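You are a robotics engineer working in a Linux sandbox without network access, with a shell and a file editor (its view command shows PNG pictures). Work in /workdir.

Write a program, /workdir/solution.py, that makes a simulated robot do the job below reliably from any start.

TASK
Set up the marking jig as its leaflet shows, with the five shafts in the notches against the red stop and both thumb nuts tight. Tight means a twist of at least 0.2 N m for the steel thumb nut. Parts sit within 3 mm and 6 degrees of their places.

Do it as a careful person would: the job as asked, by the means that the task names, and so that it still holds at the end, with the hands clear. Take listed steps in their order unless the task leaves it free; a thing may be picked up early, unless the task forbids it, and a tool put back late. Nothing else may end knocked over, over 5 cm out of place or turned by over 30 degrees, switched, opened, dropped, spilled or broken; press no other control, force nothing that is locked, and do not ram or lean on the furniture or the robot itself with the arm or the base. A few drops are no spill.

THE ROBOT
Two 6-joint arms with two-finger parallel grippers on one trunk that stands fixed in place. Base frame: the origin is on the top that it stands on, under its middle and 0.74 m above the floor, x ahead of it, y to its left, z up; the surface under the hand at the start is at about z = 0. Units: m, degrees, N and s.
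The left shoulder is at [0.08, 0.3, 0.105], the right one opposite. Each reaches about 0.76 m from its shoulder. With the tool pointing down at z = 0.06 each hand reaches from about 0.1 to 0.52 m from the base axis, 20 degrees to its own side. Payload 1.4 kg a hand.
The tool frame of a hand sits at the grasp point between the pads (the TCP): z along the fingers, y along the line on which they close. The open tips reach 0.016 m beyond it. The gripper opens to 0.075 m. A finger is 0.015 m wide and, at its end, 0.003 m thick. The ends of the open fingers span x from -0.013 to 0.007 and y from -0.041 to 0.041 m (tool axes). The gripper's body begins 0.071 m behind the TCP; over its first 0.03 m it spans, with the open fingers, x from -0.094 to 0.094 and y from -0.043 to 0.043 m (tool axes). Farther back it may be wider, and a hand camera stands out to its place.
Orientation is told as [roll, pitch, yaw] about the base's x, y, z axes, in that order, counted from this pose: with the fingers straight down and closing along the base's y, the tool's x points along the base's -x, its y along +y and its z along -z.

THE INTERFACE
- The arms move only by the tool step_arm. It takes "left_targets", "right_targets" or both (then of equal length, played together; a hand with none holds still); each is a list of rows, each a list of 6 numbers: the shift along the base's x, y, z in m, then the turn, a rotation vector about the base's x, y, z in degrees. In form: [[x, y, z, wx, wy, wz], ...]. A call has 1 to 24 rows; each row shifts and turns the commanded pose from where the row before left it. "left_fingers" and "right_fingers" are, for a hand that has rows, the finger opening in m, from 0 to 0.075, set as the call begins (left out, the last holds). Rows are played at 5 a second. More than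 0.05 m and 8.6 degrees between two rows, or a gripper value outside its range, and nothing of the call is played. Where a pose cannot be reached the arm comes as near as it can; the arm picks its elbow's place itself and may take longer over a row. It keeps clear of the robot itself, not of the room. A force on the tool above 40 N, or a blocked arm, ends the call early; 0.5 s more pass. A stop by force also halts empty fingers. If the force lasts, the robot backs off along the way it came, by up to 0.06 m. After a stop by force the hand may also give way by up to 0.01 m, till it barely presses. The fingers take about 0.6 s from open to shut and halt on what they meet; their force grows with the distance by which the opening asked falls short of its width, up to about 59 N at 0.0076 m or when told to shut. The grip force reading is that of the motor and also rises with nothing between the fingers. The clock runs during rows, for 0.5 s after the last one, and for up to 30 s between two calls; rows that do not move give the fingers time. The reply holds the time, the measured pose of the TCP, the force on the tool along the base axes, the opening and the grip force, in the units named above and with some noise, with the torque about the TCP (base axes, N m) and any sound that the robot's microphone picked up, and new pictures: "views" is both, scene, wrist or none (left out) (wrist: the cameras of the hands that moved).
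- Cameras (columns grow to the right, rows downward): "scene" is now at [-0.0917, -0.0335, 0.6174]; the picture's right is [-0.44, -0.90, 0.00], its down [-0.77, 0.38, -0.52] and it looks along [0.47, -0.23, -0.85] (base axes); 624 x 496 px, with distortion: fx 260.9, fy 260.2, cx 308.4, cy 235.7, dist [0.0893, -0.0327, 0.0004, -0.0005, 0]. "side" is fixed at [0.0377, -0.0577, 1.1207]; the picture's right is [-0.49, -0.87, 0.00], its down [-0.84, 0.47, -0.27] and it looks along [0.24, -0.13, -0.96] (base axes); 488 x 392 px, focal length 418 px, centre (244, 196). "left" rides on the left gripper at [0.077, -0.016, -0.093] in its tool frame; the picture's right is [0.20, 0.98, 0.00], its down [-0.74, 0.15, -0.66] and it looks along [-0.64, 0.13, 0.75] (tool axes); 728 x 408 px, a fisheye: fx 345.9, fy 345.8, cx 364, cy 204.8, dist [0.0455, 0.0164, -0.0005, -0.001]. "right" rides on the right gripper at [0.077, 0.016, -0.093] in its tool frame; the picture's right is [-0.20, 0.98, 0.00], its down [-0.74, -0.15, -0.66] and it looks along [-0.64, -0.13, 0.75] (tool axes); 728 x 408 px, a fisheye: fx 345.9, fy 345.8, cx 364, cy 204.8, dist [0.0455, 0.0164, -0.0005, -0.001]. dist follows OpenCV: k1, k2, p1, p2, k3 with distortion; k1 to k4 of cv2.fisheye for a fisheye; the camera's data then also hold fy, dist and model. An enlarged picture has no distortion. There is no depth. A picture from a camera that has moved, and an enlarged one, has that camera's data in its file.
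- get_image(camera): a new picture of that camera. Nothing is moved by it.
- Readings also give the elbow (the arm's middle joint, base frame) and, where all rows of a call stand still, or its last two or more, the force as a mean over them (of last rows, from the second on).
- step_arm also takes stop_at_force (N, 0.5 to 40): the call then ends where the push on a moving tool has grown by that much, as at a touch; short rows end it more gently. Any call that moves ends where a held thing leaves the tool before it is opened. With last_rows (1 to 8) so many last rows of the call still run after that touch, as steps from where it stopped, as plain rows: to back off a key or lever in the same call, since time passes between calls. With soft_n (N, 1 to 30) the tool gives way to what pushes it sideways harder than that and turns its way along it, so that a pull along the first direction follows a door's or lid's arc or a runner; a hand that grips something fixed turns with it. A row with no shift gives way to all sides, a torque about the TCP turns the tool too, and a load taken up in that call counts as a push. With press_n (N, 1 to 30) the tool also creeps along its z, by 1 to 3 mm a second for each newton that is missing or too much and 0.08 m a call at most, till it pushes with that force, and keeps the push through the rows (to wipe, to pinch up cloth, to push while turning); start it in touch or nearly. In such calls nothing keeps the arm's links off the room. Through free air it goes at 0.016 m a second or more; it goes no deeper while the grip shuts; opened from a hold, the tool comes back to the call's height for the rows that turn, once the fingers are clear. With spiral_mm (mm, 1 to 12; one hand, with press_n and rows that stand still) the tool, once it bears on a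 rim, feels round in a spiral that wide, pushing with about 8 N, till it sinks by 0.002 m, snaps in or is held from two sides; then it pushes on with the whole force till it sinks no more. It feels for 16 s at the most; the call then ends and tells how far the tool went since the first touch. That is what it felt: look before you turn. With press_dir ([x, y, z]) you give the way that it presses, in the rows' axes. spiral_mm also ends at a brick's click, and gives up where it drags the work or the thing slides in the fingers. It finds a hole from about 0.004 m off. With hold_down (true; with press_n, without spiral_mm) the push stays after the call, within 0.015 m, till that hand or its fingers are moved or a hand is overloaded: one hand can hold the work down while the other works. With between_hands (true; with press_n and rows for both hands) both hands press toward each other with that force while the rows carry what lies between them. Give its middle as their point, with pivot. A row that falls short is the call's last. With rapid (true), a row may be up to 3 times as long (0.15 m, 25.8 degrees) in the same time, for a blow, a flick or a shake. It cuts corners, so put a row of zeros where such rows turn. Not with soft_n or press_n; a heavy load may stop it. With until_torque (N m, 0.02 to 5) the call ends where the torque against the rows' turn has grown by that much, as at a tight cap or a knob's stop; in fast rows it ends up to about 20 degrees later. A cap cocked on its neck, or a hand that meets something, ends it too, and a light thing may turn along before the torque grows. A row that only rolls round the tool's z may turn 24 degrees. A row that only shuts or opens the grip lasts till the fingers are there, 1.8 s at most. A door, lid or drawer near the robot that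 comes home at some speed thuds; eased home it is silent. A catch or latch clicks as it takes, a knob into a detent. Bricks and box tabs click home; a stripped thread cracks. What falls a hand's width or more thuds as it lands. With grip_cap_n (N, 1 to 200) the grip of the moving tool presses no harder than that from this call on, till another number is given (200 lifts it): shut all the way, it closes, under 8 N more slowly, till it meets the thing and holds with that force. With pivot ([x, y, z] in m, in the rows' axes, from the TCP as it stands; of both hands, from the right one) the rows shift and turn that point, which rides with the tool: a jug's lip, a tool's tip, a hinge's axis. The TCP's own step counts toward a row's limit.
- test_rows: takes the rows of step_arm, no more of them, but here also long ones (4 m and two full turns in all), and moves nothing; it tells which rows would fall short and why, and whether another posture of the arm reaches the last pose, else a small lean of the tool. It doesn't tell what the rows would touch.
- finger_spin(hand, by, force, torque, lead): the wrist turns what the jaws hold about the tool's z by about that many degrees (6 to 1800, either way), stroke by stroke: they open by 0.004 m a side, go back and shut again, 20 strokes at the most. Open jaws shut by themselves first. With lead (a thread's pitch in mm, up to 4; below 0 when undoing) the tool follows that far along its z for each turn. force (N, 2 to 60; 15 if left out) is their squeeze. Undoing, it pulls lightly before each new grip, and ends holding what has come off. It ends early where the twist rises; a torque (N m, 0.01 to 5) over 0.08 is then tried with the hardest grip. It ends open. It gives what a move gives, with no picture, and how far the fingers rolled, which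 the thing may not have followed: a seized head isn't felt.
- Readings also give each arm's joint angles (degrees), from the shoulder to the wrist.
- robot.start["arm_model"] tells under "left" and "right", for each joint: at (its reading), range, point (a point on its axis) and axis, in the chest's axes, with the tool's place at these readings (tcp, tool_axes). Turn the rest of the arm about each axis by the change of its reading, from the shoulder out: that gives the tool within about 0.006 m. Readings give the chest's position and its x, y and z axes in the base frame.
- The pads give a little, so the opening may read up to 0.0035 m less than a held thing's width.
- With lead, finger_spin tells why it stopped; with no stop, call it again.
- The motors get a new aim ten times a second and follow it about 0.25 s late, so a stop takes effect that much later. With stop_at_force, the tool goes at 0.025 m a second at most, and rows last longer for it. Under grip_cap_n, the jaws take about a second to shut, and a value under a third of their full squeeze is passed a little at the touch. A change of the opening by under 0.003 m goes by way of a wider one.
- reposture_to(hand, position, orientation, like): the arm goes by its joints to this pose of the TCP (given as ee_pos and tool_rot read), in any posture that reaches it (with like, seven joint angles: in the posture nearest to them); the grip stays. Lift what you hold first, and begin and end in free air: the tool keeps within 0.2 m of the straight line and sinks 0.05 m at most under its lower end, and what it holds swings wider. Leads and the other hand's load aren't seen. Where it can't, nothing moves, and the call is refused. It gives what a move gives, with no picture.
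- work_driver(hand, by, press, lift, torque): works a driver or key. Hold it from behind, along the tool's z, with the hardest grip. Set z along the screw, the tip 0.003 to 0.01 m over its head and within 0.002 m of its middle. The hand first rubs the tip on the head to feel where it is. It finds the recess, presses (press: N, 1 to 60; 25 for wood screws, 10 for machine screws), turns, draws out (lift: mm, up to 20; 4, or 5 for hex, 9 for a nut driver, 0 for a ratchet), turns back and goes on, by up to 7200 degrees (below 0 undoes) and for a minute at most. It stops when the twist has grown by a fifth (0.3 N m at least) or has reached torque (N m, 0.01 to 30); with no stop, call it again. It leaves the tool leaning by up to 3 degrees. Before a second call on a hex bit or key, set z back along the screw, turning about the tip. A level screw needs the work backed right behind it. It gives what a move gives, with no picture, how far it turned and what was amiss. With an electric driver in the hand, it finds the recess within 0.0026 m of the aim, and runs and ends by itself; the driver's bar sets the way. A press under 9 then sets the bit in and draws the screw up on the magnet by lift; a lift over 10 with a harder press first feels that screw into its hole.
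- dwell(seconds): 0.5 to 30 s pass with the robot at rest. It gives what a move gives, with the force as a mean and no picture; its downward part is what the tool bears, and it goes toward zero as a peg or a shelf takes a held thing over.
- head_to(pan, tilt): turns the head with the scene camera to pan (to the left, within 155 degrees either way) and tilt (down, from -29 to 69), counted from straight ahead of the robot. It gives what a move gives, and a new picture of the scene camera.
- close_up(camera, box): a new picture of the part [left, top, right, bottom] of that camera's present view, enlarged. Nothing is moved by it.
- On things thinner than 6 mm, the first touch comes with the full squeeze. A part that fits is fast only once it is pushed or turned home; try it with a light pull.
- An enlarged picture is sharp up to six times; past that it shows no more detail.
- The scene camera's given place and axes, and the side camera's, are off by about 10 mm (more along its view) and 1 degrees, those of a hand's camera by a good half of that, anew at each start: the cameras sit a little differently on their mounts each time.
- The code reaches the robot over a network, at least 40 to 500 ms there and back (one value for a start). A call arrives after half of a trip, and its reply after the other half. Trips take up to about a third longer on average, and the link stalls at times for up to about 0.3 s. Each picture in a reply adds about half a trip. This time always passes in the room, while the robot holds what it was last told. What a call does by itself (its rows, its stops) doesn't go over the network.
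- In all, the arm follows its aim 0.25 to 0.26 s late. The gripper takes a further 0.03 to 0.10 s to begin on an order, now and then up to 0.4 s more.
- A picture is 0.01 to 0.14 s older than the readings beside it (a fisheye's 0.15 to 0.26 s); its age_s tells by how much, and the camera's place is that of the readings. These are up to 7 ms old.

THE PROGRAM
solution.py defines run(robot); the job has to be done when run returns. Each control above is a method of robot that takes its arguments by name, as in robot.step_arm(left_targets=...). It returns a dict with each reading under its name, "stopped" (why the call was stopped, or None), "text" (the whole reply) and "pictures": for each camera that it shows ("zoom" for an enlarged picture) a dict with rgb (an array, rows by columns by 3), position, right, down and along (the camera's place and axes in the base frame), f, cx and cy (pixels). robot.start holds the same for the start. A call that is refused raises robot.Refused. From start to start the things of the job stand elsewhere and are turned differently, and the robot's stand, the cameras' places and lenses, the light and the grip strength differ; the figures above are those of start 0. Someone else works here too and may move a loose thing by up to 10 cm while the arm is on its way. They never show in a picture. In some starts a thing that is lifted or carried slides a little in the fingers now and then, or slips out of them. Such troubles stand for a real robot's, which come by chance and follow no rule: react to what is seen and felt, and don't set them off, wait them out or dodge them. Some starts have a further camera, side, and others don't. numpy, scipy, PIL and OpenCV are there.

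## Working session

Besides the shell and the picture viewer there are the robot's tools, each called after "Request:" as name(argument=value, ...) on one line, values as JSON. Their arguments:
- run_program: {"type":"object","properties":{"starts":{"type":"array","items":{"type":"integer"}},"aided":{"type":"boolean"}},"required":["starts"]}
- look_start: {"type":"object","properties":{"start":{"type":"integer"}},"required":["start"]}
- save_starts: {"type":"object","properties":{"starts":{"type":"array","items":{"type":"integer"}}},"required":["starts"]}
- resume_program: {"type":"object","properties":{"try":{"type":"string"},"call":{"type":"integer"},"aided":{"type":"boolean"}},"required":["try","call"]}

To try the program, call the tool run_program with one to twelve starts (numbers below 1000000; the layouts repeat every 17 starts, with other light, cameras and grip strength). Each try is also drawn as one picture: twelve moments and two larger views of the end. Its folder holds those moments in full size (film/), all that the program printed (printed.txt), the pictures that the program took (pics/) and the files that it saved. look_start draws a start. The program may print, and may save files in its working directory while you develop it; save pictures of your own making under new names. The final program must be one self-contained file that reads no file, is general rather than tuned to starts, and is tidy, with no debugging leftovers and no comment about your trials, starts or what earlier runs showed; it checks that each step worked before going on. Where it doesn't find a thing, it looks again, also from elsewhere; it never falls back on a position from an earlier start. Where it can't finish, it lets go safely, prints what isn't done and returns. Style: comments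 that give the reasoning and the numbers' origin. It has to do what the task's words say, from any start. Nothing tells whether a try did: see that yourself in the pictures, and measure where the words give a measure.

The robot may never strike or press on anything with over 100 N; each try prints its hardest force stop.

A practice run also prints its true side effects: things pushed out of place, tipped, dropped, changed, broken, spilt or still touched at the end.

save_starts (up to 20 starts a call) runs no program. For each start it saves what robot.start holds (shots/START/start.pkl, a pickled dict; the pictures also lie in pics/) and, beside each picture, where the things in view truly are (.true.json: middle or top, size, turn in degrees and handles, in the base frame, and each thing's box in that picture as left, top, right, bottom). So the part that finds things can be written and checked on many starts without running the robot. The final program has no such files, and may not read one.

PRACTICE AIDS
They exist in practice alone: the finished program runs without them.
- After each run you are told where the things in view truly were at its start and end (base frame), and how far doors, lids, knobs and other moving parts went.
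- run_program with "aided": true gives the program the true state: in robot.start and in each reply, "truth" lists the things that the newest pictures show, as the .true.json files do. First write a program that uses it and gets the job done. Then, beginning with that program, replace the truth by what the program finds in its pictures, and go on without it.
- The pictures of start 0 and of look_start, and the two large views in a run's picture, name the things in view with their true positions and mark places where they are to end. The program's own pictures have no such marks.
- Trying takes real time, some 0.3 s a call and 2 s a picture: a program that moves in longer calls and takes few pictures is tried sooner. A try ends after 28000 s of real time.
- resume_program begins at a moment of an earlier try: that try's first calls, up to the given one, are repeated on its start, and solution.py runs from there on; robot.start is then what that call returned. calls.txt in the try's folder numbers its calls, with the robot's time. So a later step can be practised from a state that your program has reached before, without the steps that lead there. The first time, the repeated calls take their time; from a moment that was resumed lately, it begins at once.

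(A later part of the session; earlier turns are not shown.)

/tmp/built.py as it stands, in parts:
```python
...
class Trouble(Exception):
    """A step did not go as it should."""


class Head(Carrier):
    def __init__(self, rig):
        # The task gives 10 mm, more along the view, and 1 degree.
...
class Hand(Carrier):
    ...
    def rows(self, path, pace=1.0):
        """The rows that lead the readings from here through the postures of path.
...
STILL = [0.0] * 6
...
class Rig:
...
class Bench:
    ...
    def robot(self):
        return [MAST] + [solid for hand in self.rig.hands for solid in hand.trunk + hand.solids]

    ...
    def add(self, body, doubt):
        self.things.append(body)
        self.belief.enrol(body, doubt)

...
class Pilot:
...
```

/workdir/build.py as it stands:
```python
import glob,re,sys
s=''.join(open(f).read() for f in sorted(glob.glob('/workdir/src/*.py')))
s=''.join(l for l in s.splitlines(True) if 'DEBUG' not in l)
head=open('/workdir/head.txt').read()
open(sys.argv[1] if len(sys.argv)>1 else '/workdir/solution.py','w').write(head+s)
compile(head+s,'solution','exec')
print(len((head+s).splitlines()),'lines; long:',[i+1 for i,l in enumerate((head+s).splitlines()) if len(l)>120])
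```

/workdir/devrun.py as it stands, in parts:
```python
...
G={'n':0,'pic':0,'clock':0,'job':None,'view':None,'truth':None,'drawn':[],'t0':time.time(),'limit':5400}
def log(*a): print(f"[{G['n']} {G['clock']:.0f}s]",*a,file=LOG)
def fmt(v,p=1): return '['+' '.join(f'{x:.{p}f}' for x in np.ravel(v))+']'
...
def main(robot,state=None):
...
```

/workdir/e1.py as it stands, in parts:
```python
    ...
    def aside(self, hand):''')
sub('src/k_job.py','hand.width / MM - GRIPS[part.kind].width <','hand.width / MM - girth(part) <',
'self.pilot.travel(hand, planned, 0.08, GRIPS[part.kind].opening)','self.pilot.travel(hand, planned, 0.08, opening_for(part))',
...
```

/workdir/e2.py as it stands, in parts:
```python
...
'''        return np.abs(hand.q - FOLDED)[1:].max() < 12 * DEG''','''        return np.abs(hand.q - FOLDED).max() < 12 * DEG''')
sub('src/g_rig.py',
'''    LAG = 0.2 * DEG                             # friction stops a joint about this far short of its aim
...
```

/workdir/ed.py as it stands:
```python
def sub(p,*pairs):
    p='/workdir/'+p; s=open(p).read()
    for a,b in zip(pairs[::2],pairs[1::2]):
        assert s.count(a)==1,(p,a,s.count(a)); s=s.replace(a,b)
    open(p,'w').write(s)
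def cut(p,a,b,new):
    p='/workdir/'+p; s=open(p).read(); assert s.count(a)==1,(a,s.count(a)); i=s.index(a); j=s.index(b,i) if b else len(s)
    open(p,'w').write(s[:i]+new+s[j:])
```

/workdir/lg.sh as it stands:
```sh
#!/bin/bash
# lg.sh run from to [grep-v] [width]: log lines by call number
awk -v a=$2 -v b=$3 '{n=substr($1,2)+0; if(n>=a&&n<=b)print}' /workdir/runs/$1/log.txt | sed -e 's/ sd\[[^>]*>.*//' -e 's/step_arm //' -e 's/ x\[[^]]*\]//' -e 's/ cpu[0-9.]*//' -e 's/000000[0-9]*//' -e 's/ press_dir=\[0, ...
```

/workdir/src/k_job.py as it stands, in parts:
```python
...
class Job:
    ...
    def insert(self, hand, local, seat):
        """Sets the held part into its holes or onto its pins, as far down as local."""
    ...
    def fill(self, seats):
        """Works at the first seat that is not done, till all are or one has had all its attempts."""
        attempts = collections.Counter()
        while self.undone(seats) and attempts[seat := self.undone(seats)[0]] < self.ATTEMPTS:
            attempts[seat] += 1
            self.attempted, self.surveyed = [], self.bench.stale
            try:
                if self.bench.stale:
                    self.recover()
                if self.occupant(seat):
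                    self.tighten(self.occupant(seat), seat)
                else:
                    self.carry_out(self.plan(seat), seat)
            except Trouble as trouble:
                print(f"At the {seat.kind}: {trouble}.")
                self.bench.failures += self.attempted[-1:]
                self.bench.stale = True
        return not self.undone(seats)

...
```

```bash
cd /workdir; python3 - <<'E'
from ed import *
sub('src/g_rig.py','''    """A step did not go as it should."""
''','''    """A step did not go as it should."""


SETBACKS = (Trouble, ValueError, cv2.error)    # a fit, too, can break down, on a picture that shows nothing of use
''')
sub('src/k_job.py','''            except Trouble as trouble:
                print(f"At the''','''            except SETBACKS as trouble:
                print(f"At the''','''        except Trouble as trouble:
            print(f"While clearing''','''        except SETBACKS as trouble:
            print(f"While clearing''')
E
cat >> devrun.py <<'E'

def _print(*a):
    if sys.exc_info()[0] not in (None,Trouble): log('TROUBLE CRASH',traceback.format_exc()); print('CRASH')
    print(*a)
lib.print=_print
def inject(p,robot,tighten=False):
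    import random
    rng=random.Random(int(abs(robot.start['left_ee_pos'][0]+robot.start['right_ee_pos'][2])*1e5)+G.get('seed',0))
    _travel=Pilot.travel; _play=Rig.play; _unload=Job.unload
    def travel(self,hand,*a,**k):
        G['drop']=hand if hand.held and not G.get('unloading') and rng.random()<p else None
        try: return _travel(self,hand,*a,**k)
        finally: G['drop']=None
    def unload(self,hand):
        G['unloading']=True
        try: return _unload(self,hand)
        finally: G['unloading']=False
    def play(self,rows,opening=None,**options):
        hand=G.get('drop')
        if hand in rows and len(rows[hand])>4:
            r=rows[hand]; k=rng.randrange(1,len(r)-2); G['drop']=None
            _play(self,{hand:r[:k]}); log('INJECT',hand.held.kind,fmt(hand.held.at*1e3,0))
            _play(self,{hand:r[k:k+2]},hand.width+0.02); _play(self,{hand:[STILL]*3},0)
            raise Trouble('dropped')
        return _play(self,rows,opening,**options)
    Pilot.travel=travel; Rig.play=play; Job.unload=unload
    if not tighten: Job.tighten=lambda self,nut,seat:self.tight.add(seat)
E
cat > solution.py <<'E'
import sys; sys.path.insert(0,'/workdir')
from devrun import *
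Job.ATTEMPTS=10
def run(robot):
    inject(0.22,robot); main(robot)
E
python3 -c "import devrun" && python3 build.py /tmp/built.py
```

```text
2389 lines; long: []
```

Request:
run_program(starts=[27,28,29,30,31,32,33,21,25,26], aided=true)

```text
start 27: the program ran to its end; ended at 632 s after 402 calls; force stops 0; side effects: none; picture: runs/035_start27/film.png
truly, at the start (base frame, m): jig plate middle [0.275, -0.09, 0.033], turned -90.0 degrees; locating dowel middle [0.365, 0.24, 0.021], turned -103.0 degrees; brass sleeve middle [0.143, -0.105, 0.016], turned 101.0 degrees; notched rail middle [0.068, -0.136, 0.011], turned -100.0 degrees; locating dowel middle [0.419, 0.227, 0.021], turned -103.0 degrees; brass sleeve middle [0.182, -0.06, 0.016], turned 30.0 degrees; notched rail middle [0.373, -0.428, 0.011], turned 94.0 degrees; red stop middle [0.222, -0.321, 0.014], turned -77.0 degrees; clamp bar middle [0.417, -0.115, 0.006], turned -82.0 degrees; steel shaft middle [0.021, 0.136, 0.006], turned -63.0 degrees; steel shaft middle [0.18, 0.287, 0.006], turned 124.0 degrees; steel shaft middle [0.229, 0.155, 0.02], turned -90.0 degrees; steel shaft middle [0.23, 0.123, 0.02], turned -90.0 degrees; steel shaft middle [0.23, 0.091, 0.02], turned -90.0 degrees; steel thumb nut middle [0.298, 0.17, 0.01], turned 0.0 degrees; steel thumb nut middle [0.413, 0.153, 0.024], turned -27.0 degrees
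truly, at the end (base frame, m): jig plate middle [0.275, -0.09, 0.033], turned -90.0 degrees; locating dowel middle [0.329, -0.045, 0.022], turned -126.0 degrees; brass sleeve middle [0.271, 0.014, 0.032], turned 38.0 degrees; notched rail middle [0.246, -0.09, 0.027], turned -90.0 degrees; locating dowel middle [0.328, -0.135, 0.022], turned 176.0 degrees; brass sleeve middle [0.27, -0.193, 0.032], turned -14.0 degrees; notched rail middle [0.294, -0.09, 0.027], turned -90.0 degrees; red stop middle [0.328, -0.09, 0.03], turned 89.0 degrees; clamp bar middle [0.417, -0.115, 0.006], turned -82.0 degrees; steel shaft middle [0.271, -0.026, 0.039], turned -90.0 degrees; steel shaft middle [0.271, -0.058, 0.039], turned 90.0 degrees; steel shaft middle [0.245, 0.107, 0.024], turned -91.0 degrees; steel shaft middle [0.23, 0.121, 0.02], turned -90.0 degrees; steel shaft middle [0.23, 0.089, 0.02], turned -90.0 degrees; steel thumb nut middle [0.298, 0.17, 0.01], turned 0.0 degrees; steel thumb nut middle [0.413, 0.152, 0.024], turned -27.0 degrees
At the rail: dropped.
At the shaft: dropped.
At the shaft: no hand can get at a shaft.
At the shaft: no hand can get at a shaft.
At the shaft: no hand can get at a shaft.
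At the shaft: no hand can get at a shaft.
At the shaft: no hand can get at a shaft.
At the shaft: no hand can get at a shaft.
At the shaft: no hand can get at a shaft.
At the shaft: no hand can get at a shaft.
At the shaft: no hand can get at a shaft.
At the shaft: no hand can get at a shaft.
Not done: 3 x shaft.
Not done: 1 x bar.
Not done: 2 x nut.
undone ['shaft', 'shaft', 'shaft', 'bar', 'nut', 'nut']

start 28: the program ran to its end; ended at 1646 s after 1173 calls; force stops 0; side effects: none; picture: runs/035_start28/film.png
truly, at the start (base frame, m): jig plate middle [0.325, -0.14, 0.033], turned -90.0 degrees; locating dowel middle [0.38, 0.157, 0.021], turned -88.0 degrees; brass sleeve middle [0.235, -0.061, 0.016], turned 166.0 degrees; notched rail middle [0.223, -0.429, 0.011], turned 97.0 degrees; locating dowel middle [0.436, 0.159, 0.021], turned -88.0 degrees; brass sleeve middle [0.516, 0.226, 0.016], turned -137.0 degrees; notched rail middle [0.288, -0.415, 0.011], turned -90.0 degrees; red stop middle [0.389, -0.357, 0.014], turned -90.0 degrees; clamp bar middle [0.44, -0.257, 0.006], turned 98.0 degrees; steel shaft middle [0.106, 0.141, 0.006], turned -45.0 degrees; steel shaft middle [0.28, 0.123, 0.02], turned -90.0 degrees; steel shaft middle [0.28, 0.091, 0.02], turned -90.0 degrees; steel shaft middle [0.28, 0.059, 0.02], turned -90.0 degrees; steel shaft middle [0.125, -0.016, 0.006], turned 17.0 degrees; steel thumb nut middle [0.385, 0.041, 0.024], turned 92.0 degrees; steel thumb nut middle [0.46, 0.031, 0.024], turned 10.0 degrees
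truly, at the end (base frame, m): jig plate middle [0.325, -0.14, 0.033], turned -90.0 degrees; locating dowel middle [0.378, -0.095, 0.022], turned 178.0 degrees; brass sleeve middle [0.32, -0.036, 0.032], turned -124.0 degrees; notched rail middle [0.344, -0.14, 0.027], turned -90.0 degrees; locating dowel middle [0.379, -0.185, 0.022], turned -101.0 degrees; brass sleeve middle [0.321, -0.244, 0.032], turned 166.0 degrees; notched rail middle [0.296, -0.14, 0.027], turned 90.0 degrees; red stop middle [0.379, -0.14, 0.03], turned 90.0 degrees; clamp bar middle [0.333, -0.163, 0.051], turned -126.0 degrees; steel shaft middle [0.321, -0.108, 0.039], turned -90.0 degrees; steel shaft middle [0.322, -0.204, 0.039], turned -90.0 degrees; steel shaft middle [0.322, -0.172, 0.04], turned -90.0 degrees; steel shaft middle [0.32, -0.14, 0.039], turned -90.0 degrees; steel shaft middle [0.321, -0.076, 0.039], turned -90.0 degrees; steel thumb nut middle [0.385, 0.041, 0.024], turned 94.0 degrees; steel thumb nut middle [0.46, 0.031, 0.024], turned 10.0 degrees
At the sleeve: dropped.
At the sleeve: dropped.
At the shaft: dropped.
At the bar: dropped.
At the bar: no bar is in sight.
At the bar: no bar is in sight.
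At the bar: no bar is in sight.
At the bar: no bar is in sight.
At the bar: no bar is in sight.
At the bar: no bar is in sight.
At the bar: no bar is in sight.
At the bar: no bar is in sight.
At the bar: no bar is in sight.
Not done: 1 x bar.
Not done: 2 x nut.
undone ['bar', 'nut', 'nut']

start 29: the program ran to its end; ended at 900 s after 551 calls; force stops 0; side effects: none; picture: runs/035_start29/film.png
truly, at the start (base frame, m): jig plate middle [0.265, -0.009, 0.033], turned -1.0 degrees; locating dowel middle [0.413, 0.371, 0.021], turned -98.0 degrees; brass sleeve middle [0.323, 0.414, 0.016], turned -122.0 degrees; notched rail middle [0.24, -0.304, 0.011], turned -33.0 degrees; locating dowel middle [0.468, 0.363, 0.021], turned -98.0 degrees; brass sleeve middle [0.18, 0.344, 0.016], turned -29.0 degrees; notched rail middle [0.194, -0.181, 0.011], turned 166.0 degrees; red stop middle [0.428, -0.22, 0.014], turned -60.0 degrees; clamp bar middle [0.453, 0.004, 0.006], turned -88.0 degrees; steel shaft middle [0.204, 0.46, 0.006], turned -26.0 degrees; steel shaft middle [0.299, 0.269, 0.02], turned -92.0 degrees; steel shaft middle [0.298, 0.237, 0.02], turned -92.0 degrees; steel shaft middle [0.297, 0.205, 0.02], turned -92.0 degrees; steel shaft middle [0.105, 0.148, 0.006], turned 82.0 degrees; steel thumb nut middle [0.353, 0.151, 0.01], turned 173.0 degrees; steel thumb nut middle [0.442, 0.24, 0.024], turned -70.0 degrees
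truly, at the end (base frame, m): jig plate middle [0.265, -0.009, 0.033], turned -1.0 degrees; locating dowel middle [0.221, 0.045, 0.022], turned -162.0 degrees; brass sleeve middle [0.16, -0.012, 0.032], turned 119.0 degrees; notched rail middle [0.264, -0.038, 0.027], turned -1.0 degrees; locating dowel middle [0.311, 0.044, 0.022], turned 168.0 degrees; brass sleeve middle [0.368, -0.016, 0.032], turned -25.0 degrees; notched rail middle [0.265, 0.01, 0.027], turned 179.0 degrees; red stop middle [0.266, 0.045, 0.03], turned -1.0 degrees; clamp bar middle [0.264, -0.014, 0.051], turned -1.0 degrees; steel shaft middle [0.329, -0.014, 0.039], turned 179.0 degrees; steel shaft middle [0.233, -0.012, 0.039], turned 179.0 degrees; steel shaft middle [0.265, -0.013, 0.039], turned 179.0 degrees; steel shaft middle [0.297, -0.013, 0.039], turned 179.0 degrees; steel shaft middle [0.201, -0.011, 0.039], turned 179.0 degrees; steel thumb nut middle [0.161, -0.012, 0.074], turned 115.0 degrees; steel thumb nut middle [0.369, -0.016, 0.074], turned -168.0 degrees
At the sleeve: the left hand is held up.
At the sleeve: the left hand is held up.
At the shaft: dropped.
At the shaft: dropped.
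The jig is set up and both nuts are tight.
undone []

start 30: the program ran to its end; ended at 718 s after 345 calls; force stops 0; side effects: none; picture: runs/035_start30/film.png
truly, at the start (base frame, m): jig plate middle [0.225, -0.24, 0.033], turned -90.0 degrees; locating dowel middle [0.309, 0.064, 0.021], turned -84.0 degrees; brass sleeve middle [0.239, 0.072, 0.016], turned 20.0 degrees; notched rail middle [0.055, -0.497, 0.011], turned -139.0 degrees; locating dowel middle [0.365, 0.07, 0.021], turned -84.0 degrees; brass sleeve middle [0.074, -0.129, 0.016], turned 122.0 degrees; notched rail middle [0.334, -0.516, 0.011], turned -75.0 degrees; red stop middle [0.26, -0.471, 0.014], turned 90.0 degrees; clamp bar middle [0.376, -0.273, 0.006], turned -87.0 degrees; steel shaft middle [0.331, 0.143, 0.006], turned -70.0 degrees; steel shaft middle [0.187, 0.026, 0.02], turned -91.0 degrees; steel shaft middle [0.132, 0.122, 0.006], turned 106.0 degrees; steel shaft middle [0.186, -0.038, 0.02], turned -91.0 degrees; steel shaft middle [0.102, -0.037, 0.006], turned 172.0 degrees; steel thumb nut middle [0.308, -0.032, 0.024], turned 174.0 degrees; steel thumb nut middle [0.385, -0.09, 0.01], turned -29.0 degrees
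truly, at the end (base frame, m): jig plate middle [0.225, -0.24, 0.033], turned -90.0 degrees; locating dowel middle [0.278, -0.195, 0.022], turned -106.0 degrees; brass sleeve middle [0.239, 0.072, 0.016], turned 20.0 degrees; notched rail middle [0.239, -0.465, 0.011], turned -60.0 degrees; locating dowel middle [0.278, -0.285, 0.022], turned -71.0 degrees; brass sleeve middle [0.074, -0.129, 0.016], turned 122.0 degrees; notched rail middle [0.194, -0.546, 0.011], turned -60.0 degrees; red stop middle [0.278, -0.241, 0.03], turned -90.0 degrees; clamp bar middle [0.376, -0.273, 0.006], turned -87.0 degrees; steel shaft middle [0.331, 0.143, 0.006], turned -70.0 degrees; steel shaft middle [0.187, 0.026, 0.02], turned -91.0 degrees; steel shaft middle [0.132, 0.122, 0.006], turned 106.0 degrees; steel shaft middle [0.186, -0.038, 0.02], turned -91.0 degrees; steel shaft middle [0.102, -0.037, 0.006], turned 172.0 degrees; steel thumb nut middle [0.308, -0.031, 0.024], turned 174.0 degrees; steel thumb nut middle [0.385, -0.09, 0.01], turned -29.0 degrees
At the sleeve: no hand can get at a sleeve.
At the dowel: the things under the hand are not as they were.
At the dowel: the things under the hand are not as they were.
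At the dowel: the things under the hand are not as they were.
At the dowel: the things under the hand are not as they were.
At the dowel: the things under the hand are not as they were.
At the dowel: no hand can get at a dowel.
At the dowel: no hand can get at a dowel.
Not done: 2 x dowel.
Not done: 1 x stop.
Not done: 2 x rail.
Not done: 2 x sleeve.
Not done: 5 x shaft.
Not done: 1 x bar.
Not done: 2 x nut.
undone ['dowel', 'dowel', 'stop', 'rail', 'rail', 'sleeve', 'sleeve', 'shaft', 'shaft', 'shaft', 'shaft', 'shaft', 'bar', 'nut', 'nut']

start 31: the program ran to its end; ended at 713 s after 447 calls; force stops 0; side effects: none; picture: runs/035_start31/film.png
truly, at the start (base frame, m): jig plate middle [0.325, -0.14, 0.033], turned -90.0 degrees; locating dowel middle [0.417, 0.176, 0.021], turned -95.0 degrees; brass sleeve middle [0.16, -0.056, 0.016], turned -115.0 degrees; notched rail middle [0.245, -0.505, 0.011], turned 76.0 degrees; locating dowel middle [0.473, 0.171, 0.021], turned -95.0 degrees; brass sleeve middle [0.168, 0.073, 0.016], turned 161.0 degrees; notched rail middle [0.324, -0.371, 0.011], turned -83.0 degrees; red stop middle [0.442, -0.363, 0.014], turned 98.0 degrees; clamp bar middle [0.445, -0.135, 0.006], turned -96.0 degrees; steel shaft middle [0.146, 0.177, 0.006], turned -38.0 degrees; steel shaft middle [0.28, 0.137, 0.02], turned -90.0 degrees; steel shaft middle [0.28, 0.105, 0.02], turned -90.0 degrees; steel shaft middle [0.28, 0.073, 0.02], turned -90.0 degrees; steel shaft middle [0.087, -0.099, 0.006], turned 124.0 degrees; steel thumb nut middle [0.398, 0.023, 0.012], turned -26.0 degrees; steel thumb nut middle [0.453, -0.044, 0.022], turned -153.0 degrees
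truly, at the end (base frame, m): jig plate middle [0.325, -0.14, 0.033], turned -90.0 degrees; locating dowel middle [0.379, -0.095, 0.022], turned 34.0 degrees; brass sleeve middle [0.32, -0.244, 0.032], turned 163.0 degrees; notched rail middle [0.344, -0.14, 0.027], turned -90.0 degrees; locating dowel middle [0.379, -0.185, 0.022], turned -124.0 degrees; brass sleeve middle [0.321, -0.036, 0.032], turned 87.0 degrees; notched rail middle [0.296, -0.14, 0.027], turned 90.0 degrees; red stop middle [0.379, -0.14, 0.03], turned -90.0 degrees; clamp bar middle [0.32, -0.14, 0.051], turned -90.0 degrees; steel shaft middle [0.322, -0.204, 0.039], turned 90.0 degrees; steel shaft middle [0.321, -0.172, 0.04], turned 90.0 degrees; steel shaft middle [0.321, -0.14, 0.039], turned -90.0 degrees; steel shaft middle [0.321, -0.108, 0.039], turned -90.0 degrees; steel shaft middle [0.321, -0.076, 0.04], turned 90.0 degrees; steel thumb nut middle [0.32, -0.244, 0.074], turned 118.0 degrees; steel thumb nut middle [0.32, -0.036, 0.074], turned -76.0 degrees
At the shaft: dropped.
The jig is set up and both nuts are tight.
undone []

start 32: the program ran to its end; ended at 1787 s after 825 calls; force stops 0; side effects: none; picture: runs/035_start32/film.png
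truly, at the start (base frame, m): jig plate middle [0.278, -0.084, 0.033], turned 8.0 degrees; locating dowel middle [0.401, 0.186, 0.021], turned -83.0 degrees; brass sleeve middle [0.212, 0.135, 0.016], turned -164.0 degrees; notched rail middle [0.167, -0.448, 0.011], turned -130.0 degrees; locating dowel middle [0.457, 0.193, 0.021], turned -83.0 degrees; brass sleeve middle [0.343, 0.26, 0.016], turned 75.0 degrees; notched rail middle [0.272, -0.398, 0.011], turned -100.0 degrees; red stop middle [0.323, -0.231, 0.014], turned -17.0 degrees; clamp bar middle [0.452, -0.215, 0.006], turned 84.0 degrees; steel shaft middle [0.238, 0.246, 0.006], turned 5.0 degrees; steel shaft middle [0.29, 0.242, 0.006], turned -166.0 degrees; steel shaft middle [0.28, 0.105, 0.02], turned -90.0 degrees; steel shaft middle [0.28, 0.073, 0.02], turned -90.0 degrees; steel shaft middle [0.28, 0.041, 0.02], turned -90.0 degrees; steel thumb nut middle [0.423, 0.087, 0.024], turned 122.0 degrees; steel thumb nut middle [0.511, 0.104, 0.01], turned 43.0 degrees
truly, at the end (base frame, m): jig plate middle [0.278, -0.084, 0.033], turned 8.0 degrees; locating dowel middle [0.316, -0.025, 0.022], turned -40.0 degrees; brass sleeve middle [0.382, -0.075, 0.032], turned 127.0 degrees; notched rail middle [0.276, -0.065, 0.027], turned 8.0 degrees; locating dowel middle [0.227, -0.037, 0.022], turned -97.0 degrees; brass sleeve middle [0.175, -0.103, 0.032], turned -8.0 degrees; notched rail middle [0.282, -0.113, 0.027], turned 8.0 degrees; red stop middle [0.272, -0.031, 0.03], turned 8.0 degrees; clamp bar middle [0.296, -0.098, 0.06], turned 13.0 degrees; steel shaft middle [0.311, -0.084, 0.04], turned 8.0 degrees; steel shaft middle [0.342, -0.08, 0.039], turned -172.0 degrees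; steel shaft middle [0.279, -0.088, 0.039], turned -172.0 degrees; steel shaft middle [0.247, -0.092, 0.04], turned 8.0 degrees; steel shaft middle [0.215, -0.096, 0.039], turned 8.0 degrees; steel thumb nut middle [0.438, 0.285, 0.01], turned -154.0 degrees; steel thumb nut middle [0.511, 0.104, 0.01], turned 43.0 degrees
At the dowel: dropped.
At the stop: the fingers are 0 mm apart on the stop.
At the stop: dropped.
At the stop: dropped.
At the stop: dropped.
At the sleeve: dropped.
At the bar: dropped.
At the bar: no bar is in sight.
At the dowel: no hand can get at a dowel.
At the dowel: no hand can get at a dowel.
At the dowel: no hand can get at a dowel.
At the dowel: no hand can get at a dowel.
At the dowel: no hand can get at a dowel.
At the dowel: no hand can get at a dowel.
At the dowel: no hand can get at a dowel.
At the dowel: no hand can get at a dowel.
At the dowel: no hand can get at a dowel.
Not done: 2 x dowel.
Not done: 1 x stop.
Not done: 2 x rail.
Not done: 2 x sleeve.
Not done: 5 x shaft.
Not done: 1 x bar.
Not done: 2 x nut.
undone ['dowel', 'dowel', 'stop', 'rail', 'rail', 'sleeve', 'sleeve', 'shaft', 'shaft', 'shaft', 'shaft', 'shaft', 'bar', 'nut', 'nut']

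start 33: the program ran to its end; ended at 945 s after 563 calls; force stops 0; side effects: none; picture: runs/035_start33/film.png
truly, at the start (base frame, m): jig plate middle [0.325, 0.06, 0.033], turned -90.0 degrees; locating dowel middle [0.422, 0.382, 0.021], turned -88.0 degrees; brass sleeve middle [0.314, 0.438, 0.016], turned 4.0 degrees; notched rail middle [0.167, -0.115, 0.011], turned 167.0 degrees; brass sleeve middle [0.301, 0.219, 0.009], turned 5.0 degrees; notched rail middle [0.253, -0.262, 0.011], turned -65.0 degrees; red stop middle [0.43, -0.191, 0.014], turned 125.0 degrees; clamp bar middle [0.475, 0.023, 0.006], turned -98.0 degrees; steel shaft middle [0.289, 0.388, 0.02], turned -88.0 degrees; steel shaft middle [0.29, 0.356, 0.02], turned -88.0 degrees; steel shaft middle [0.291, 0.324, 0.02], turned -88.0 degrees; steel shaft middle [0.292, 0.292, 0.02], turned -88.0 degrees; steel shaft middle [0.125, 0.193, 0.006], turned 120.0 degrees; steel thumb nut middle [0.421, 0.289, 0.024], turned 91.0 degrees; steel thumb nut middle [0.439, 0.114, 0.01], turned 132.0 degrees; peg board middle [0.452, 0.325, 0.011], turned -88.0 degrees
truly, at the end (base frame, m): jig plate middle [0.325, 0.06, 0.033], turned -90.0 degrees; locating dowel middle [0.379, 0.105, 0.022], turned -124.0 degrees; brass sleeve middle [0.32, 0.165, 0.032], turned -2.0 degrees; notched rail middle [0.344, 0.06, 0.027], turned 90.0 degrees; brass sleeve middle [0.32, -0.044, 0.032], turned -63.0 degrees; notched rail middle [0.296, 0.06, 0.027], turned 90.0 degrees; red stop middle [0.379, 0.06, 0.03], turned -90.0 degrees; clamp bar middle [0.319, 0.06, 0.051], turned 90.0 degrees; steel shaft middle [0.321, 0.092, 0.039], turned -90.0 degrees; steel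 shaft middle [0.321, 0.124, 0.039], turned -90.0 degrees; steel shaft middle [0.321, 0.06, 0.039], turned -90.0 degrees; steel shaft middle [0.321, 0.028, 0.039], turned -90.0 degrees; steel shaft middle [0.321, -0.004, 0.04], turned 90.0 degrees; steel thumb nut middle [0.32, -0.044, 0.074], turned 55.0 degrees; steel thumb nut middle [0.32, 0.164, 0.074], turned 145.0 degrees
At the rail: the rail is not where it was.
At the sleeve: dropped.
At the bar: the bar is held up over the jig.
The jig is set up and both nuts are tight.
undone []

start 21: the program ran to its end; ended at 462 s after 269 calls; force stops 0; side effects: none; picture: runs/035_start21/film.png
truly, at the start (base frame, m): jig plate middle [0.257, 0.047, 0.033], turned 178.0 degrees; locating dowel middle [0.398, 0.398, 0.021], turned -82.0 degrees; brass sleeve middle [0.502, 0.336, 0.016], turned -37.0 degrees; notched rail middle [0.346, -0.199, 0.011], turned 113.0 degrees; locating dowel middle [0.453, 0.405, 0.021], turned -82.0 degrees; brass sleeve middle [0.322, 0.437, 0.016], turned -153.0 degrees; notched rail middle [0.114, -0.139, 0.011], turned -56.0 degrees; red stop middle [0.438, -0.18, 0.014], turned -96.0 degrees; clamp bar middle [0.431, 0.037, 0.006], turned -83.0 degrees; steel shaft middle [0.29, 0.365, 0.02], turned -94.0 degrees; steel shaft middle [0.288, 0.333, 0.02], turned -94.0 degrees; steel shaft middle [0.169, 0.283, 0.006], turned 49.0 degrees; steel shaft middle [0.283, 0.269, 0.02], turned -94.0 degrees; steel shaft middle [0.178, 0.179, 0.006], turned -139.0 degrees; steel thumb nut middle [0.395, 0.243, 0.011], turned 149.0 degrees; steel thumb nut middle [0.469, 0.29, 0.024], turned 98.0 degrees
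truly, at the end (base frame, m): jig plate middle [0.257, 0.047, 0.033], turned 178.0 degrees; locating dowel middle [0.3, -0.008, 0.022], turned -109.0 degrees; brass sleeve middle [0.502, 0.336, 0.016], turned -37.0 degrees; notched rail middle [0.346, -0.199, 0.011], turned 113.0 degrees; locating dowel middle [0.146, -0.07, 0.004], turned 90.0 degrees; brass sleeve middle [0.322, 0.437, 0.016], turned -153.0 degrees; notched rail middle [0.114, -0.139, 0.011], turned -56.0 degrees; red stop middle [0.438, -0.18, 0.014], turned -96.0 degrees; clamp bar middle [0.431, 0.037, 0.006], turned -83.0 degrees; steel shaft middle [0.29, 0.365, 0.02], turned -94.0 degrees; steel shaft middle [0.288, 0.333, 0.02], turned -94.0 degrees; steel shaft middle [0.169, 0.283, 0.006], turned 49.0 degrees; steel shaft middle [0.283, 0.269, 0.02], turned -94.0 degrees; steel shaft middle [0.178, 0.179, 0.006], turned -139.0 degrees; steel thumb nut middle [0.401, 0.24, 0.011], turned 126.0 degrees; steel thumb nut middle [0.47, 0.288, 0.024], turned 98.0 degrees
At the dowel: dropped.
At the dowel: dropped.
At the dowel: dropped.
Not done: 1 x dowel.
Not done: 1 x stop.
Not done: 2 x rail.
Not done: 2 x sleeve.
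Not done: 5 x shaft.
Not done: 1 x bar.
Not done: 2 x nut.
undone ['dowel', 'stop', 'rail', 'rail', 'sleeve', 'sleeve', 'shaft', 'shaft', 'shaft', 'shaft', 'shaft', 'bar', 'nut', 'nut']

start 25: the program ran to its end; ended at 722 s after 499 calls; force stops 0; side effects: none; picture: runs/035_start25/film.png
truly, at the start (base frame, m): jig plate middle [0.25, -0.298, 0.033], turned 175.0 degrees; locating dowel middle [0.377, -0.047, 0.021], turned -79.0 degrees; brass sleeve middle [0.393, 0.035, 0.016], turned -128.0 degrees; notched rail middle [0.399, -0.673, 0.011], turned 19.0 degrees; locating dowel middle [0.432, -0.037, 0.021], turned -79.0 degrees; brass sleeve middle [0.217, 0.031, 0.016], turned 120.0 degrees; notched rail middle [0.108, -0.542, 0.011], turned 117.0 degrees; red stop middle [0.305, -0.556, 0.014], turned 18.0 degrees; clamp bar middle [0.46, -0.436, 0.006], turned -83.0 degrees; steel shaft middle [0.211, -0.041, 0.02], turned -107.0 degrees; steel shaft middle [0.201, -0.072, 0.02], turned -107.0 degrees; steel shaft middle [0.192, -0.102, 0.02], turned -107.0 degrees; steel shaft middle [0.182, -0.133, 0.02], turned -107.0 degrees; steel shaft middle [0.173, -0.164, 0.02], turned -107.0 degrees; steel thumb nut middle [0.441, -0.162, 0.024], turned 81.0 degrees; steel thumb nut middle [0.468, -0.243, 0.01], turned -155.0 degrees
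truly, at the end (base frame, m): jig plate middle [0.25, -0.298, 0.033], turned 175.0 degrees; brass sleeve middle [0.146, -0.284, 0.032], turned -94.0 degrees; notched rail middle [0.252, -0.269, 0.027], turned 175.0 degrees; locating dowel middle [0.2, -0.347, 0.022], turned 170.0 degrees; brass sleeve middle [0.354, -0.303, 0.032], turned 176.0 degrees; notched rail middle [0.248, -0.317, 0.027], turned 175.0 degrees; red stop middle [0.244, -0.352, 0.03], turned -5.0 degrees; clamp bar middle [0.46, -0.436, 0.006], turned -83.0 degrees; steel shaft middle [0.282, -0.297, 0.039], turned -5.0 degrees; steel shaft middle [0.225, -0.207, 0.017], turned -5.0 degrees; steel shaft middle [0.25, -0.294, 0.039], turned 175.0 degrees; steel shaft middle [0.313, -0.3, 0.039], turned 175.0 degrees; steel shaft middle [0.218, -0.292, 0.04], turned -5.0 degrees; steel thumb nut middle [0.441, -0.162, 0.024], turned 81.0 degrees; steel thumb nut middle [0.468, -0.243, 0.01], turned -155.0 degrees
At the shaft: dropped.
At the shaft: dropped.
At the shaft: dropped.
At the shaft: no hand can get at a shaft.
At the shaft: no hand can get at a shaft.
At the shaft: no hand can get at a shaft.
At the shaft: no hand can get at a shaft.
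At the shaft: no hand can get at a shaft.
At the shaft: no hand can get at a shaft.
At the shaft: no hand can get at a shaft.
At the shaft: no hand can get at a shaft.
At the shaft: no hand can get at a shaft.
At the shaft: no hand can get at a shaft.
Not done: 1 x shaft.
Not done: 1 x bar.
Not done: 2 x nut.
undone ['shaft', 'bar', 'nut', 'nut']

start 26: the program ran to its end; ended at 1049 s after 641 calls; force stops 0; side effects: none; picture: runs/035_start26/film.png
truly, at the start (base frame, m): jig plate middle [0.188, 0.045, 0.033], turned -90.0 degrees; locating dowel middle [0.387, 0.401, 0.021], turned -80.0 degrees; brass sleeve middle [0.395, 0.054, 0.016], turned -100.0 degrees; notched rail middle [0.117, -0.136, 0.011], turned 14.0 degrees; locating dowel middle [0.442, 0.411, 0.021], turned -80.0 degrees; brass sleeve middle [0.468, -0.068, 0.016], turned -68.0 degrees; notched rail middle [0.35, 0.009, 0.011], turned -95.0 degrees; red stop middle [0.495, -0.257, 0.014], turned 21.0 degrees; clamp bar middle [0.436, -0.042, 0.006], turned 87.0 degrees; steel shaft middle [0.285, 0.421, 0.006], turned -123.0 degrees; steel shaft middle [0.28, 0.337, 0.02], turned -90.0 degrees; steel shaft middle [0.18, 0.344, 0.006], turned -154.0 degrees; steel shaft middle [0.28, 0.273, 0.02], turned -90.0 degrees; steel shaft middle [0.361, 0.151, 0.006], turned -100.0 degrees; steel thumb nut middle [0.342, 0.289, 0.01], turned 173.0 degrees; steel thumb nut middle [0.456, 0.165, 0.01], turned -30.0 degrees
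truly, at the end (base frame, m): jig plate middle [0.188, 0.045, 0.033], turned -89.0 degrees; locating dowel middle [0.241, 0.09, 0.022], turned -168.0 degrees; brass sleeve middle [0.182, 0.149, 0.032], turned -85.0 degrees; notched rail middle [0.16, 0.045, 0.027], turned 91.0 degrees; locating dowel middle [0.242, 0.0, 0.022], turned 147.0 degrees; brass sleeve middle [0.185, -0.06, 0.032], turned 153.0 degrees; notched rail middle [0.207, 0.045, 0.027], turned -90.0 degrees; red stop middle [0.242, 0.045, 0.03], turned -89.0 degrees; clamp bar middle [0.183, 0.045, 0.051], turned 90.0 degrees; steel shaft middle [0.185, 0.013, 0.039], turned -89.0 degrees; steel shaft middle [0.184, 0.077, 0.039], turned -89.0 degrees; steel shaft middle [0.185, -0.019, 0.039], turned -89.0 degrees; steel shaft middle [0.184, 0.109, 0.039], turned -89.0 degrees; steel shaft middle [0.185, 0.045, 0.039], turned -89.0 degrees; steel thumb nut middle [0.184, -0.059, 0.074], turned -63.0 degrees; steel thumb nut middle [0.182, 0.149, 0.074], turned -20.0 degrees
At the dowel: dropped.
At the dowel: dropped.
At the dowel: dropped.
At the stop: dropped.
The jig is set up and both nuts are tight.
undone []
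```

```bash
cd /workdir; grep -E 'LEG|TROUBLE|INJECT|SURVEY|SEEK' runs/035_start30/log.txt | cut -c1-200 | head -40; grep THINGS runs/035_start30/log.txt | head -3 | cut -c1-600; ls runs/035_start30/s0*
```

```text
[9 13s] SURVEY
[20 16s] LEG dowel right cost0.1 last=True from[313 59 21] tilt8 to[280 -200 21] tilt7 grip[-1 1 18] cpu82
[23 58s] LEG dowel right cost0.1 last=True from[313 59 21] tilt8 to[280 -200 21] tilt7 grip[-1 2 18] cpu84
[44 93s] LEG dowel right cost0.2 last=True from[364 64 30] tilt7 to[280 -291 21] tilt0 grip[-1 0 18] cpu88
[84 156s] LEG stop right cost0.1 last=True from[261 -477 14] tilt0 to[280 -246 30] tilt0 grip[1 0 5] cpu97
[106 196s] LEG rail right cost0.4 last=True from[334 -522 11] tilt0 to[245 -246 27] tilt0 grip[1 0 7] cpu103
[128 238s] LEG rail right cost0.1 last=True from[55 -502 11] tilt0 to[197 -246 27] tilt0 grip[1 0 8] cpu107
[162 321s] SURVEY
[173 322s] SEEK
[173 322s] SURVEY
[184 359s] SURVEY
[195 392s] TROUBLE no hand can get at a sleeve
[195 392s] SURVEY
[206 430s] LEG rail right cost0.1 last=False from[198 -245 27] tilt1 to[180 -500 11] tilt0 grip[1 0 8] cpu289
[209 471s] TROUBLE the things under the hand are not as they were
[211 480s] SURVEY
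[222 482s] LEG rail right cost0.1 last=False from[246 -246 27] tilt1 to[180 -500 11] tilt0 grip[1 -0 8] cpu293
[232 510s] TROUBLE the things under the hand are not as they were
[243 541s] SURVEY
[254 542s] LEG rail right cost0.1 last=False from[198 -245 27] tilt1 to[240 -470 11] tilt0 grip[-1 0 7] cpu318
[257 577s] TROUBLE the things under the hand are not as they were
[259 586s] SURVEY
[270 588s] LEG rail right cost0.3 last=False from[198 -245 27] tilt1 to[240 -470 11] tilt0 grip[1 -0 7] cpu323
[273 605s] TROUBLE the things under the hand are not as they were
[275 614s] SURVEY
[286 616s] LEG rail right cost0.4 last=False from[198 -245 27] tilt1 to[240 -470 11] tilt0 grip[-1 -0 7] cpu327
[289 633s] TROUBLE the things under the hand are not as they were
[291 642s] SURVEY
[302 644s] LEG rail right cost1.1 last=False from[198 -245 27] tilt1 to[240 -470 11] tilt0 grip[1 0 7] cpu331
[323 698s] SURVEY
[334 700s] TROUBLE no hand can get at a dowel
[334 700s] SURVEY
[345 712s] TROUBLE no hand can get at a dowel
[20 16s] THINGS plate[227 -245 -0] board[346 4 -0] rack[189 -11 1] leaflet[431 -246 0] leaflet[434 476 -0] bar[378 -279 6] stop[262 -477 14] rail[335 -522 11] rail[57 -502 11] shaft[135 117 6] shaft[333 137 6] shaft[188 -43 21] shaft[190 21 21] shaft[105 -42 6] sleeve[76 -134 15] sleeve[242 67 15] nut[388 -96 9] nut[310 -37 23] dowel[313 59 21] dowel[364 64 30]
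[173 322s] THINGS board[346 4 -0] rack[189 -11 1] leaflet[431 -247 0] leaflet[435 476 -0] bar[378 -280 6] shaft[135 117 6] shaft[334 137 6] shaft[188 -43 20] shaft[190 21 21] shaft[104 -42 6] sleeve[76 -134 16] sleeve[242 67 15] nut[388 -96 9] nut[310 -37 24] stop[290 -251 14] dowel[445 638 28] dowel[441 498 25]
[184 359s] THINGS board[346 4 -0] rack[189 -11 1] leaflet[431 -247 0] leaflet[435 476 -0] bar[378 -280 6] shaft[135 117 6] shaft[334 137 6] shaft[188 -43 20] shaft[190 21 21] shaft[104 -42 6] sleeve[76 -134 16] sleeve[242 67 15] nut[388 -96 9] nut[310 -37 24] stop[290 -251 14] dowel[445 638 28] dowel[441 498 25]
runs/035_start30/s0020.jpg
runs/035_start30/s0173.jpg
runs/035_start30/s0184.jpg
runs/035_start30/s0206.jpg
runs/035_start30/s0222.jpg
runs/035_start30/s0254.jpg
runs/035_start30/s0270.jpg
runs/035_start30/s0286.jpg
runs/035_start30/s0302.jpg
runs/035_start30/s0334.jpg
runs/035_start30/s0345.jpg
```

```bash
cd /workdir; ./lg.sh 035_start30 140 184 'xxxx' 200 | cut -c1-230 | head -90; grep THINGS runs/035_start30/log.txt | sed -n 4p | cut -c1-700
```

```text
[140] see rail* s0.83 n398 z0.9 off[-0.1 -0.0 0.1 0.0 -0.1 -0.0]
[140] orient share0 fit0.82 s0.76 n322 z0.7 off[0.0 -0.5 0.8 -0.2 0.1 -0.1] ra,st,ra,sl,ba,pl,sh
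[140] see rail s0.82 n440 z2.0 off[0.4 -0.0 -0.0 0.1 -0.4 -0.1]
[140] see stop s0.80 n281 z1.7 off[0.2 0.1 -0.5 -0.0 -0.1 -0.0]
[140] see rack s0.69 n70 z1.1 off[-0.4 -0.3 -0.2 -0.0 -0.0 0.1]
[140] see plate s0.67 n107 z1.2 off[0.2 0.0 -0.0 -0.0 -0.1 0.1]
[140] look tool[194.5 -244.8 86.1] held[-0.3 0.1 6.3] z[0.01 -0.01 -1.00] rail@plate[-0.7 -31.9 79.7] z[0.008 0.011 1.000] TRUE[-1.0 -32.0 79.0] tilt0
[141] .  r4[1.9 -1.3 -37.4 -0.7 -0.5 0.0] ->[191.4 -230.5 48.0][-0.2 -2.0 90.6] F[-0 0 -1] M[0.00 0.04 0.00] w15.8 
[142] see rail* s0.82 n396 z0.3 off[-0.0 -0.0 0.0 -0.1 0.1 -0.0]
[142] orient share0 fit0.80 s0.72 n290 z0.7 off[-0.5 -0.3 0.1 -0.2 -0.1 -0.1] ra,st,sl,ba,ra,bo,sh,pl
[142] see rail s0.83 n405 z1.8 off[0.1 0.3 -0.7 -0.0 -0.2 -0.0]
[142] see stop s0.68 n276 z0.9 off[0.1 0.0 0.0 -0.0 -0.1 -0.0]
[142] see sleeve s0.90 n92 z1.5 off[-0.5 -0.5 0.5 0.0 0.1 0.0]
[142] see plate s0.84 n81 z1.6 off[0.5 9.2 0.2 0.1 0.0 0.3]
[142] look tool[196.0 -244.3 48.4] held[-0.3 0.1 6.3] z[0.01 -0.01 -1.00] rail@plate[8.4 -30.9 42.3] z[-0.004 0.011 1.000] TRUE[-1.0 -30.0 42.0] tilt0
[143] .  r2[2.1 9.5 1.6 0.3 -0.8 0.1] ->[192.4 -221.8 47.1][-0.7 -1.9 90.6] F[1 -1 -2] M[0.02 0.01 0.01] w15.8 
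[144] .  r3[-1.4 -1.2 -14.3 -0.3 0.3 -0.0] ->[193.1 -221.1 43.9][-1.0 -2.2 90.6] F[1 0 11] M[0.26 0.17 0.05] w15.8 
[145] . press_n=6 r4 ->[193.1 -221.1 44.0][-1.1 -2.1 90.6] F[1 0 8] M[0.23 0.15 0.07] w15.8 
[146] . press_n=10 spiral_mm=4 r4 ->[188.5 -218.7 39.3][-3.6 -0.3 89.8] F[0 -0 -2] M[-0.03 -0.01 -0.01] w15.8 STOPPED stopped in row 4 (right hand): it sank and bears again, or is held from two sides 
[147] .  r2[0.8 0.6 14.1 0.4 -0.4 0.0] ->[188.9 -217.8 49.5][-3.6 -0.5 89.8] F[1 -1 -3] M[0.01 -0.06 0.01] w15.8 
[148] see rail* s0.82 n404 z1.4 off[-0.1 -0.0 0.1 6.0 -0.0 0.0]
[148] orient share0 fit0.49 s0.41 n293 z1.0 off[-0.7 0.1 0.9 0.1 0.1 0.1] ra,st,sl,ba,ra,bo,sh,pl
[148] orient share0.1 fit0.62 s0.49 n271 z2.3 off[-2.1 -9.7 2.3 -0.1 0.2 -0.4] ra,st,sl,ba,ra,bo,sh,pl
[148] see rail s0.84 n325 z2.6 off[1.1 0.0 -1.5 0.2 -0.5 0.1]
[148] see stop s0.76 n262 z1.5 off[0.2 0.0 -0.2 -0.0 -0.1 -0.1]
[148] see sleeve s0.14 n91 z1.2 off[0.0 -0.2 -0.9 -0.1 -0.3 0.0]
[148] see plate s0.70 n86 z2.1 off[0.1 12.7 0.1 0.0 0.0 0.5]
[148] look tool[195.5 -225.3 51.3] held[-0.2 0.1 6.1] z[0.11 -0.01 -0.99] rail@plate[0.5 -31.1 45.0] z[0.074 -0.048 0.996] TRUE[-13.0 -31.0 44.0] tilt6
[149] .  r2[1.2 0.9 -3.3 -4.6 3.1 1.3] ->[188.7 -214.4 46.0][-0.5 2.9 91.3] F[0 -2 -2] M[0.01 -0.02 0.02] w15.8 
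[150] see rail* s0.82 n404 z0.3 off[-0.0 -0.0 0.0 -0.0 0.1 0.0]
[150] orient share0 fit0.39 s0.33 n269 z3.0 off[0.0 4.6 -0.5 -0.4 -0.2 -0.2] ra,st,sl,ba,bo,sh,pl
[150] orient share0.1 fit0.65 s0.63 n246 z3.3 off[-0.2 -13.4 -0.5 -0.3 -0.3 -0.4] ra,st,sl,ba,bo,sh,pl
[150] see rail s0.88 n405 z2.5 off[0.1 -1.1 -0.3 0.3 -0.5 0.2]
[150] see stop s0.71 n260 z1.6 off[0.1 -0.0 -0.2 -0.1 0.0 -0.1]
[150] see sleeve s0.02 n92 z1.8 off[-0.6 -2.9 0.6 0.1 -0.1 0.3]
[150] see plate s0.63 n87 z2.2 off[-0.6 0.2 0.1 -0.0 0.2 0.1]
[150] look tool[196.0 -210.1 49.3] held[-0.2 0.1 6.1] z[0.11 -0.01 -0.99] rail@plate[-15.5 -30.5 42.9] z[0.020 0.013 1.000] TRUE[-16.0 -31.0 41.0] tilt1
[151] .  r3[0.4 -16.2 0.4 -1.0 -0.9 -0.6] ->[189.8 -228.6 47.8][-1.2 3.6 90.8] F[0 1 -2] M[0.05 0.01 0.00] w15.8 
[152] .  r2[-0.7 -0.5 -2.9 -0.6 0.0 -0.1] ->[188.7 -231.1 45.7][-1.1 4.6 90.5] F[-2 1 -1] M[-0.03 -0.07 -0.05] w15.8 
[153] .  r2[0.3 1.4 0.5 0.6 -0.2 0.3] ->[188.8 -230.5 45.6][-1.2 4.6 90.8] F[-0 0 -2] M[-0.03 -0.01 0.01] w15.8 
[154] .  r3[-0.7 -0.4 -13.8 -0.4 0.4 -0.0] ->[190.1 -230.6 34.3][-1.6 4.7 90.8] F[1 0 -1] M[-0.02 0.01 -0.01] w15.8 
[155] .  r2[-0.0 0.1 -5.5 0.1 -0.1 -0.0] ->[190.4 -229.9 32.1][-1.7 4.6 90.8] F[0 -1 4] M[0.39 0.05 0.02] w15.8 
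[156] . press_n=5 r4 ->[190.5 -229.8 31.8][-1.8 4.6 90.8] F[1 -1 6] M[0.32 0.11 -0.06] w15.8 
[157] see rail* s0.86 n401 z0.6 off[0.0 0.0 0.0 0.4 0.2 0.0]
[157] orient share0 fit0.67 s0.63 n250 z1.1 off[1.2 -0.2 -0.5 0.3 -0.3 -0.2] ra,st,ba,sl,bo,sh,pl
[157] see rail s0.87 n392 z1.3 off[0.4 -0.0 -0.2 0.1 -0.3 -0.1]
[157] see stop s0.71 n260 z0.5 off[0.0 0.0 -0.1 0.0 -0.0 0.0]
[157] see bar s0.51 n132 z1.2 off[0.4 1.9 -0.2 -0.2 0.1 0.2]
[157] see plate s0.89 n91 z2.0 off[-0.7 11.9 0.2 0.1 0.1 0.4]
[157] LET_GO
[157] look tool[196.6 -226.1 35.7] plate@plate[0.0 0.0 0.0] z[-0.000 0.000 1.000] TRUE[0.0 0.0 33.0] tilt0
[158] . f=0.026 r3 ->[193.6 -229.4 32.0][-2.6 4.8 90.7] F[0 0 4] M[0.00 0.05 -0.05] w25.5 
[159] .  r3[1.0 1.8 37.3 0.3 -0.3 0.1] ->[191.1 -230.8 63.2][-1.7 4.9 90.8] F[-0 -1 -1] M[-0.01 -0.07 0.01] w25.6 
[159] CONFIRM
[160] orient share0 fit0.40 s0.33 n420 z1.4 off[0.6 1.4 0.9 0.2 0.4 -0.2] ra,ra,st,sl,ba,pl,ra,bo
[160] orient share0.1 fit0.69 s0.63 n403 z3.3 off[0.8 -12.3 0.2 0.5 0.2 -0.3] ra,ra,st,sl,ba,pl,ra,bo
[160] see rail s0.86 n413 z1.8 off[0.4 -1.1 -0.3 0.3 -0.4 -0.1]
[160] see stop s0.67 n281 z1.4 off[0.0 -0.1 0.0 -0.2 -0.0 -0.1]
[160] see rail s0.81 n458 z1.7 off[-0.2 -0.7 1.8 -0.3 0.7 0.2]
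[160] SITS True 2.4
[160] RECOVER
[160] SAVED recover
[160] look tool[197.0 -216.1 66.8] rail@plate[0.6 -29.2 28.7] z[-0.005 0.011 1.000] TRUE[0.0 -29.0 27.0] tilt0
[161] .  r24[151.6 -68.8 246.4 47.2 -44.1 -83.5] ->[341.3 -298.1 308.0][-0.1 -64.0 0.3] F[0 0 2] M[-0.02 0.08 0.04] w25.6 
[162] .  r7[-95.0 0.1 202.1 -0.1 -46.7 -0.0] ->[248.2 -298.9 511.1][-179.7 -69.4 179.5] F[1 1 -3] M[0.00 -0.08 -0.07] w25.6 
[162] SURVEY
[163] . head_to pan=0 tilt=60 
[173] see plate s0.27 n379 z2.5 off[0.2 -3.6 1.0 0.1 0.2 -0.5]
[173] cand plate 0.35 s0.41 [227 -245 -0] z[0.00 0.00 1.00]
[173] cand plate 0.27 s0.36 [217 -245 -0] z[-0.00 -0.00 1.00]
[173] cand stop 0.45 s0.69 [290 -251 14] z[-0.00 0.00 1.00]
[173] cand rail 0.30 s0.36 [465 687 27] z[-1.00 0.06 0.05]
[173] cand rail 0.27 s0.48 [181 480 13] z[-0.03 0.06 -1.00]
[173] cand rail 0.25 s0.38 [448 579 19] z[0.99 0.02 0.12]
[173] cand dowel 0.69 s0.62 [445 638 28] z[0.10 1.00 -0.02]
[173] cand dowel 0.68 s0.62 [441 497 25] z[0.34 0.94 -0.01]
[173] cand dowel 0.67 s0.56 [444 634 38] z[0.01 -0.05 1.00]
[173] THINGS board[346 4 -0] rack[189 -11 1] leaflet[431 -247 0] leaflet[435 476 -0] bar[378 -280 6] shaft[135 117 6] shaft[334 137 6] shaft[188 -43 20] shaft[190 21 21] shaft[104 -42 6] sleeve[76 -13
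[173] SEEK
[173] SURVEY
[174] . head_to pan=0 tilt=60 
[184] cand plate 0.45 s0.45 [227 -245 -0] z[0.00 0.00 1.00]
[184] cand plate 0.35 s0.37 [217 -245 -0] z[-0.00 -0.00 1.00]
[184] THINGS board[346 4 -0] rack[189 -11 1] leaflet[431 -247 0] leaflet[435 476 -0] bar[378 -280 6] shaft[135 117 6] shaft[334 137 6] shaft[188 -43 20] shaft[190 21 21] shaft[104 -42 6] sleeve[76 -13
[184] SURVEY
[206 430s] THINGS board[346 4 -0] rack[189 -10 1] leaflet[431 -247 1] leaflet[435 476 -0] bar[377 -280 6] shaft[135 117 6] shaft[334 137 6] shaft[188 -43 20] shaft[190 22 21] shaft[104 -42 6] sleeve[76 -134 16] sleeve[242 67 15] nut[388 -96 9] nut[310 -37 24] stop[290 -251 14] dowel[446 638 28] dowel[442 498 25] plate[226 -245 -0] rail[246 -246 27] rail[198 -245 27]
```

```bash
cd /workdir; python3 - <<'E'
import cv2,numpy as np
a=cv2.imread('runs/035_start30/s0173.jpg'); print(a.shape)
h,w=a.shape[:2]
cv2.imwrite('v/m1.png',a[:, w//4:][:, :1500])
E
```

```text
(1100, 2285, 3)
```

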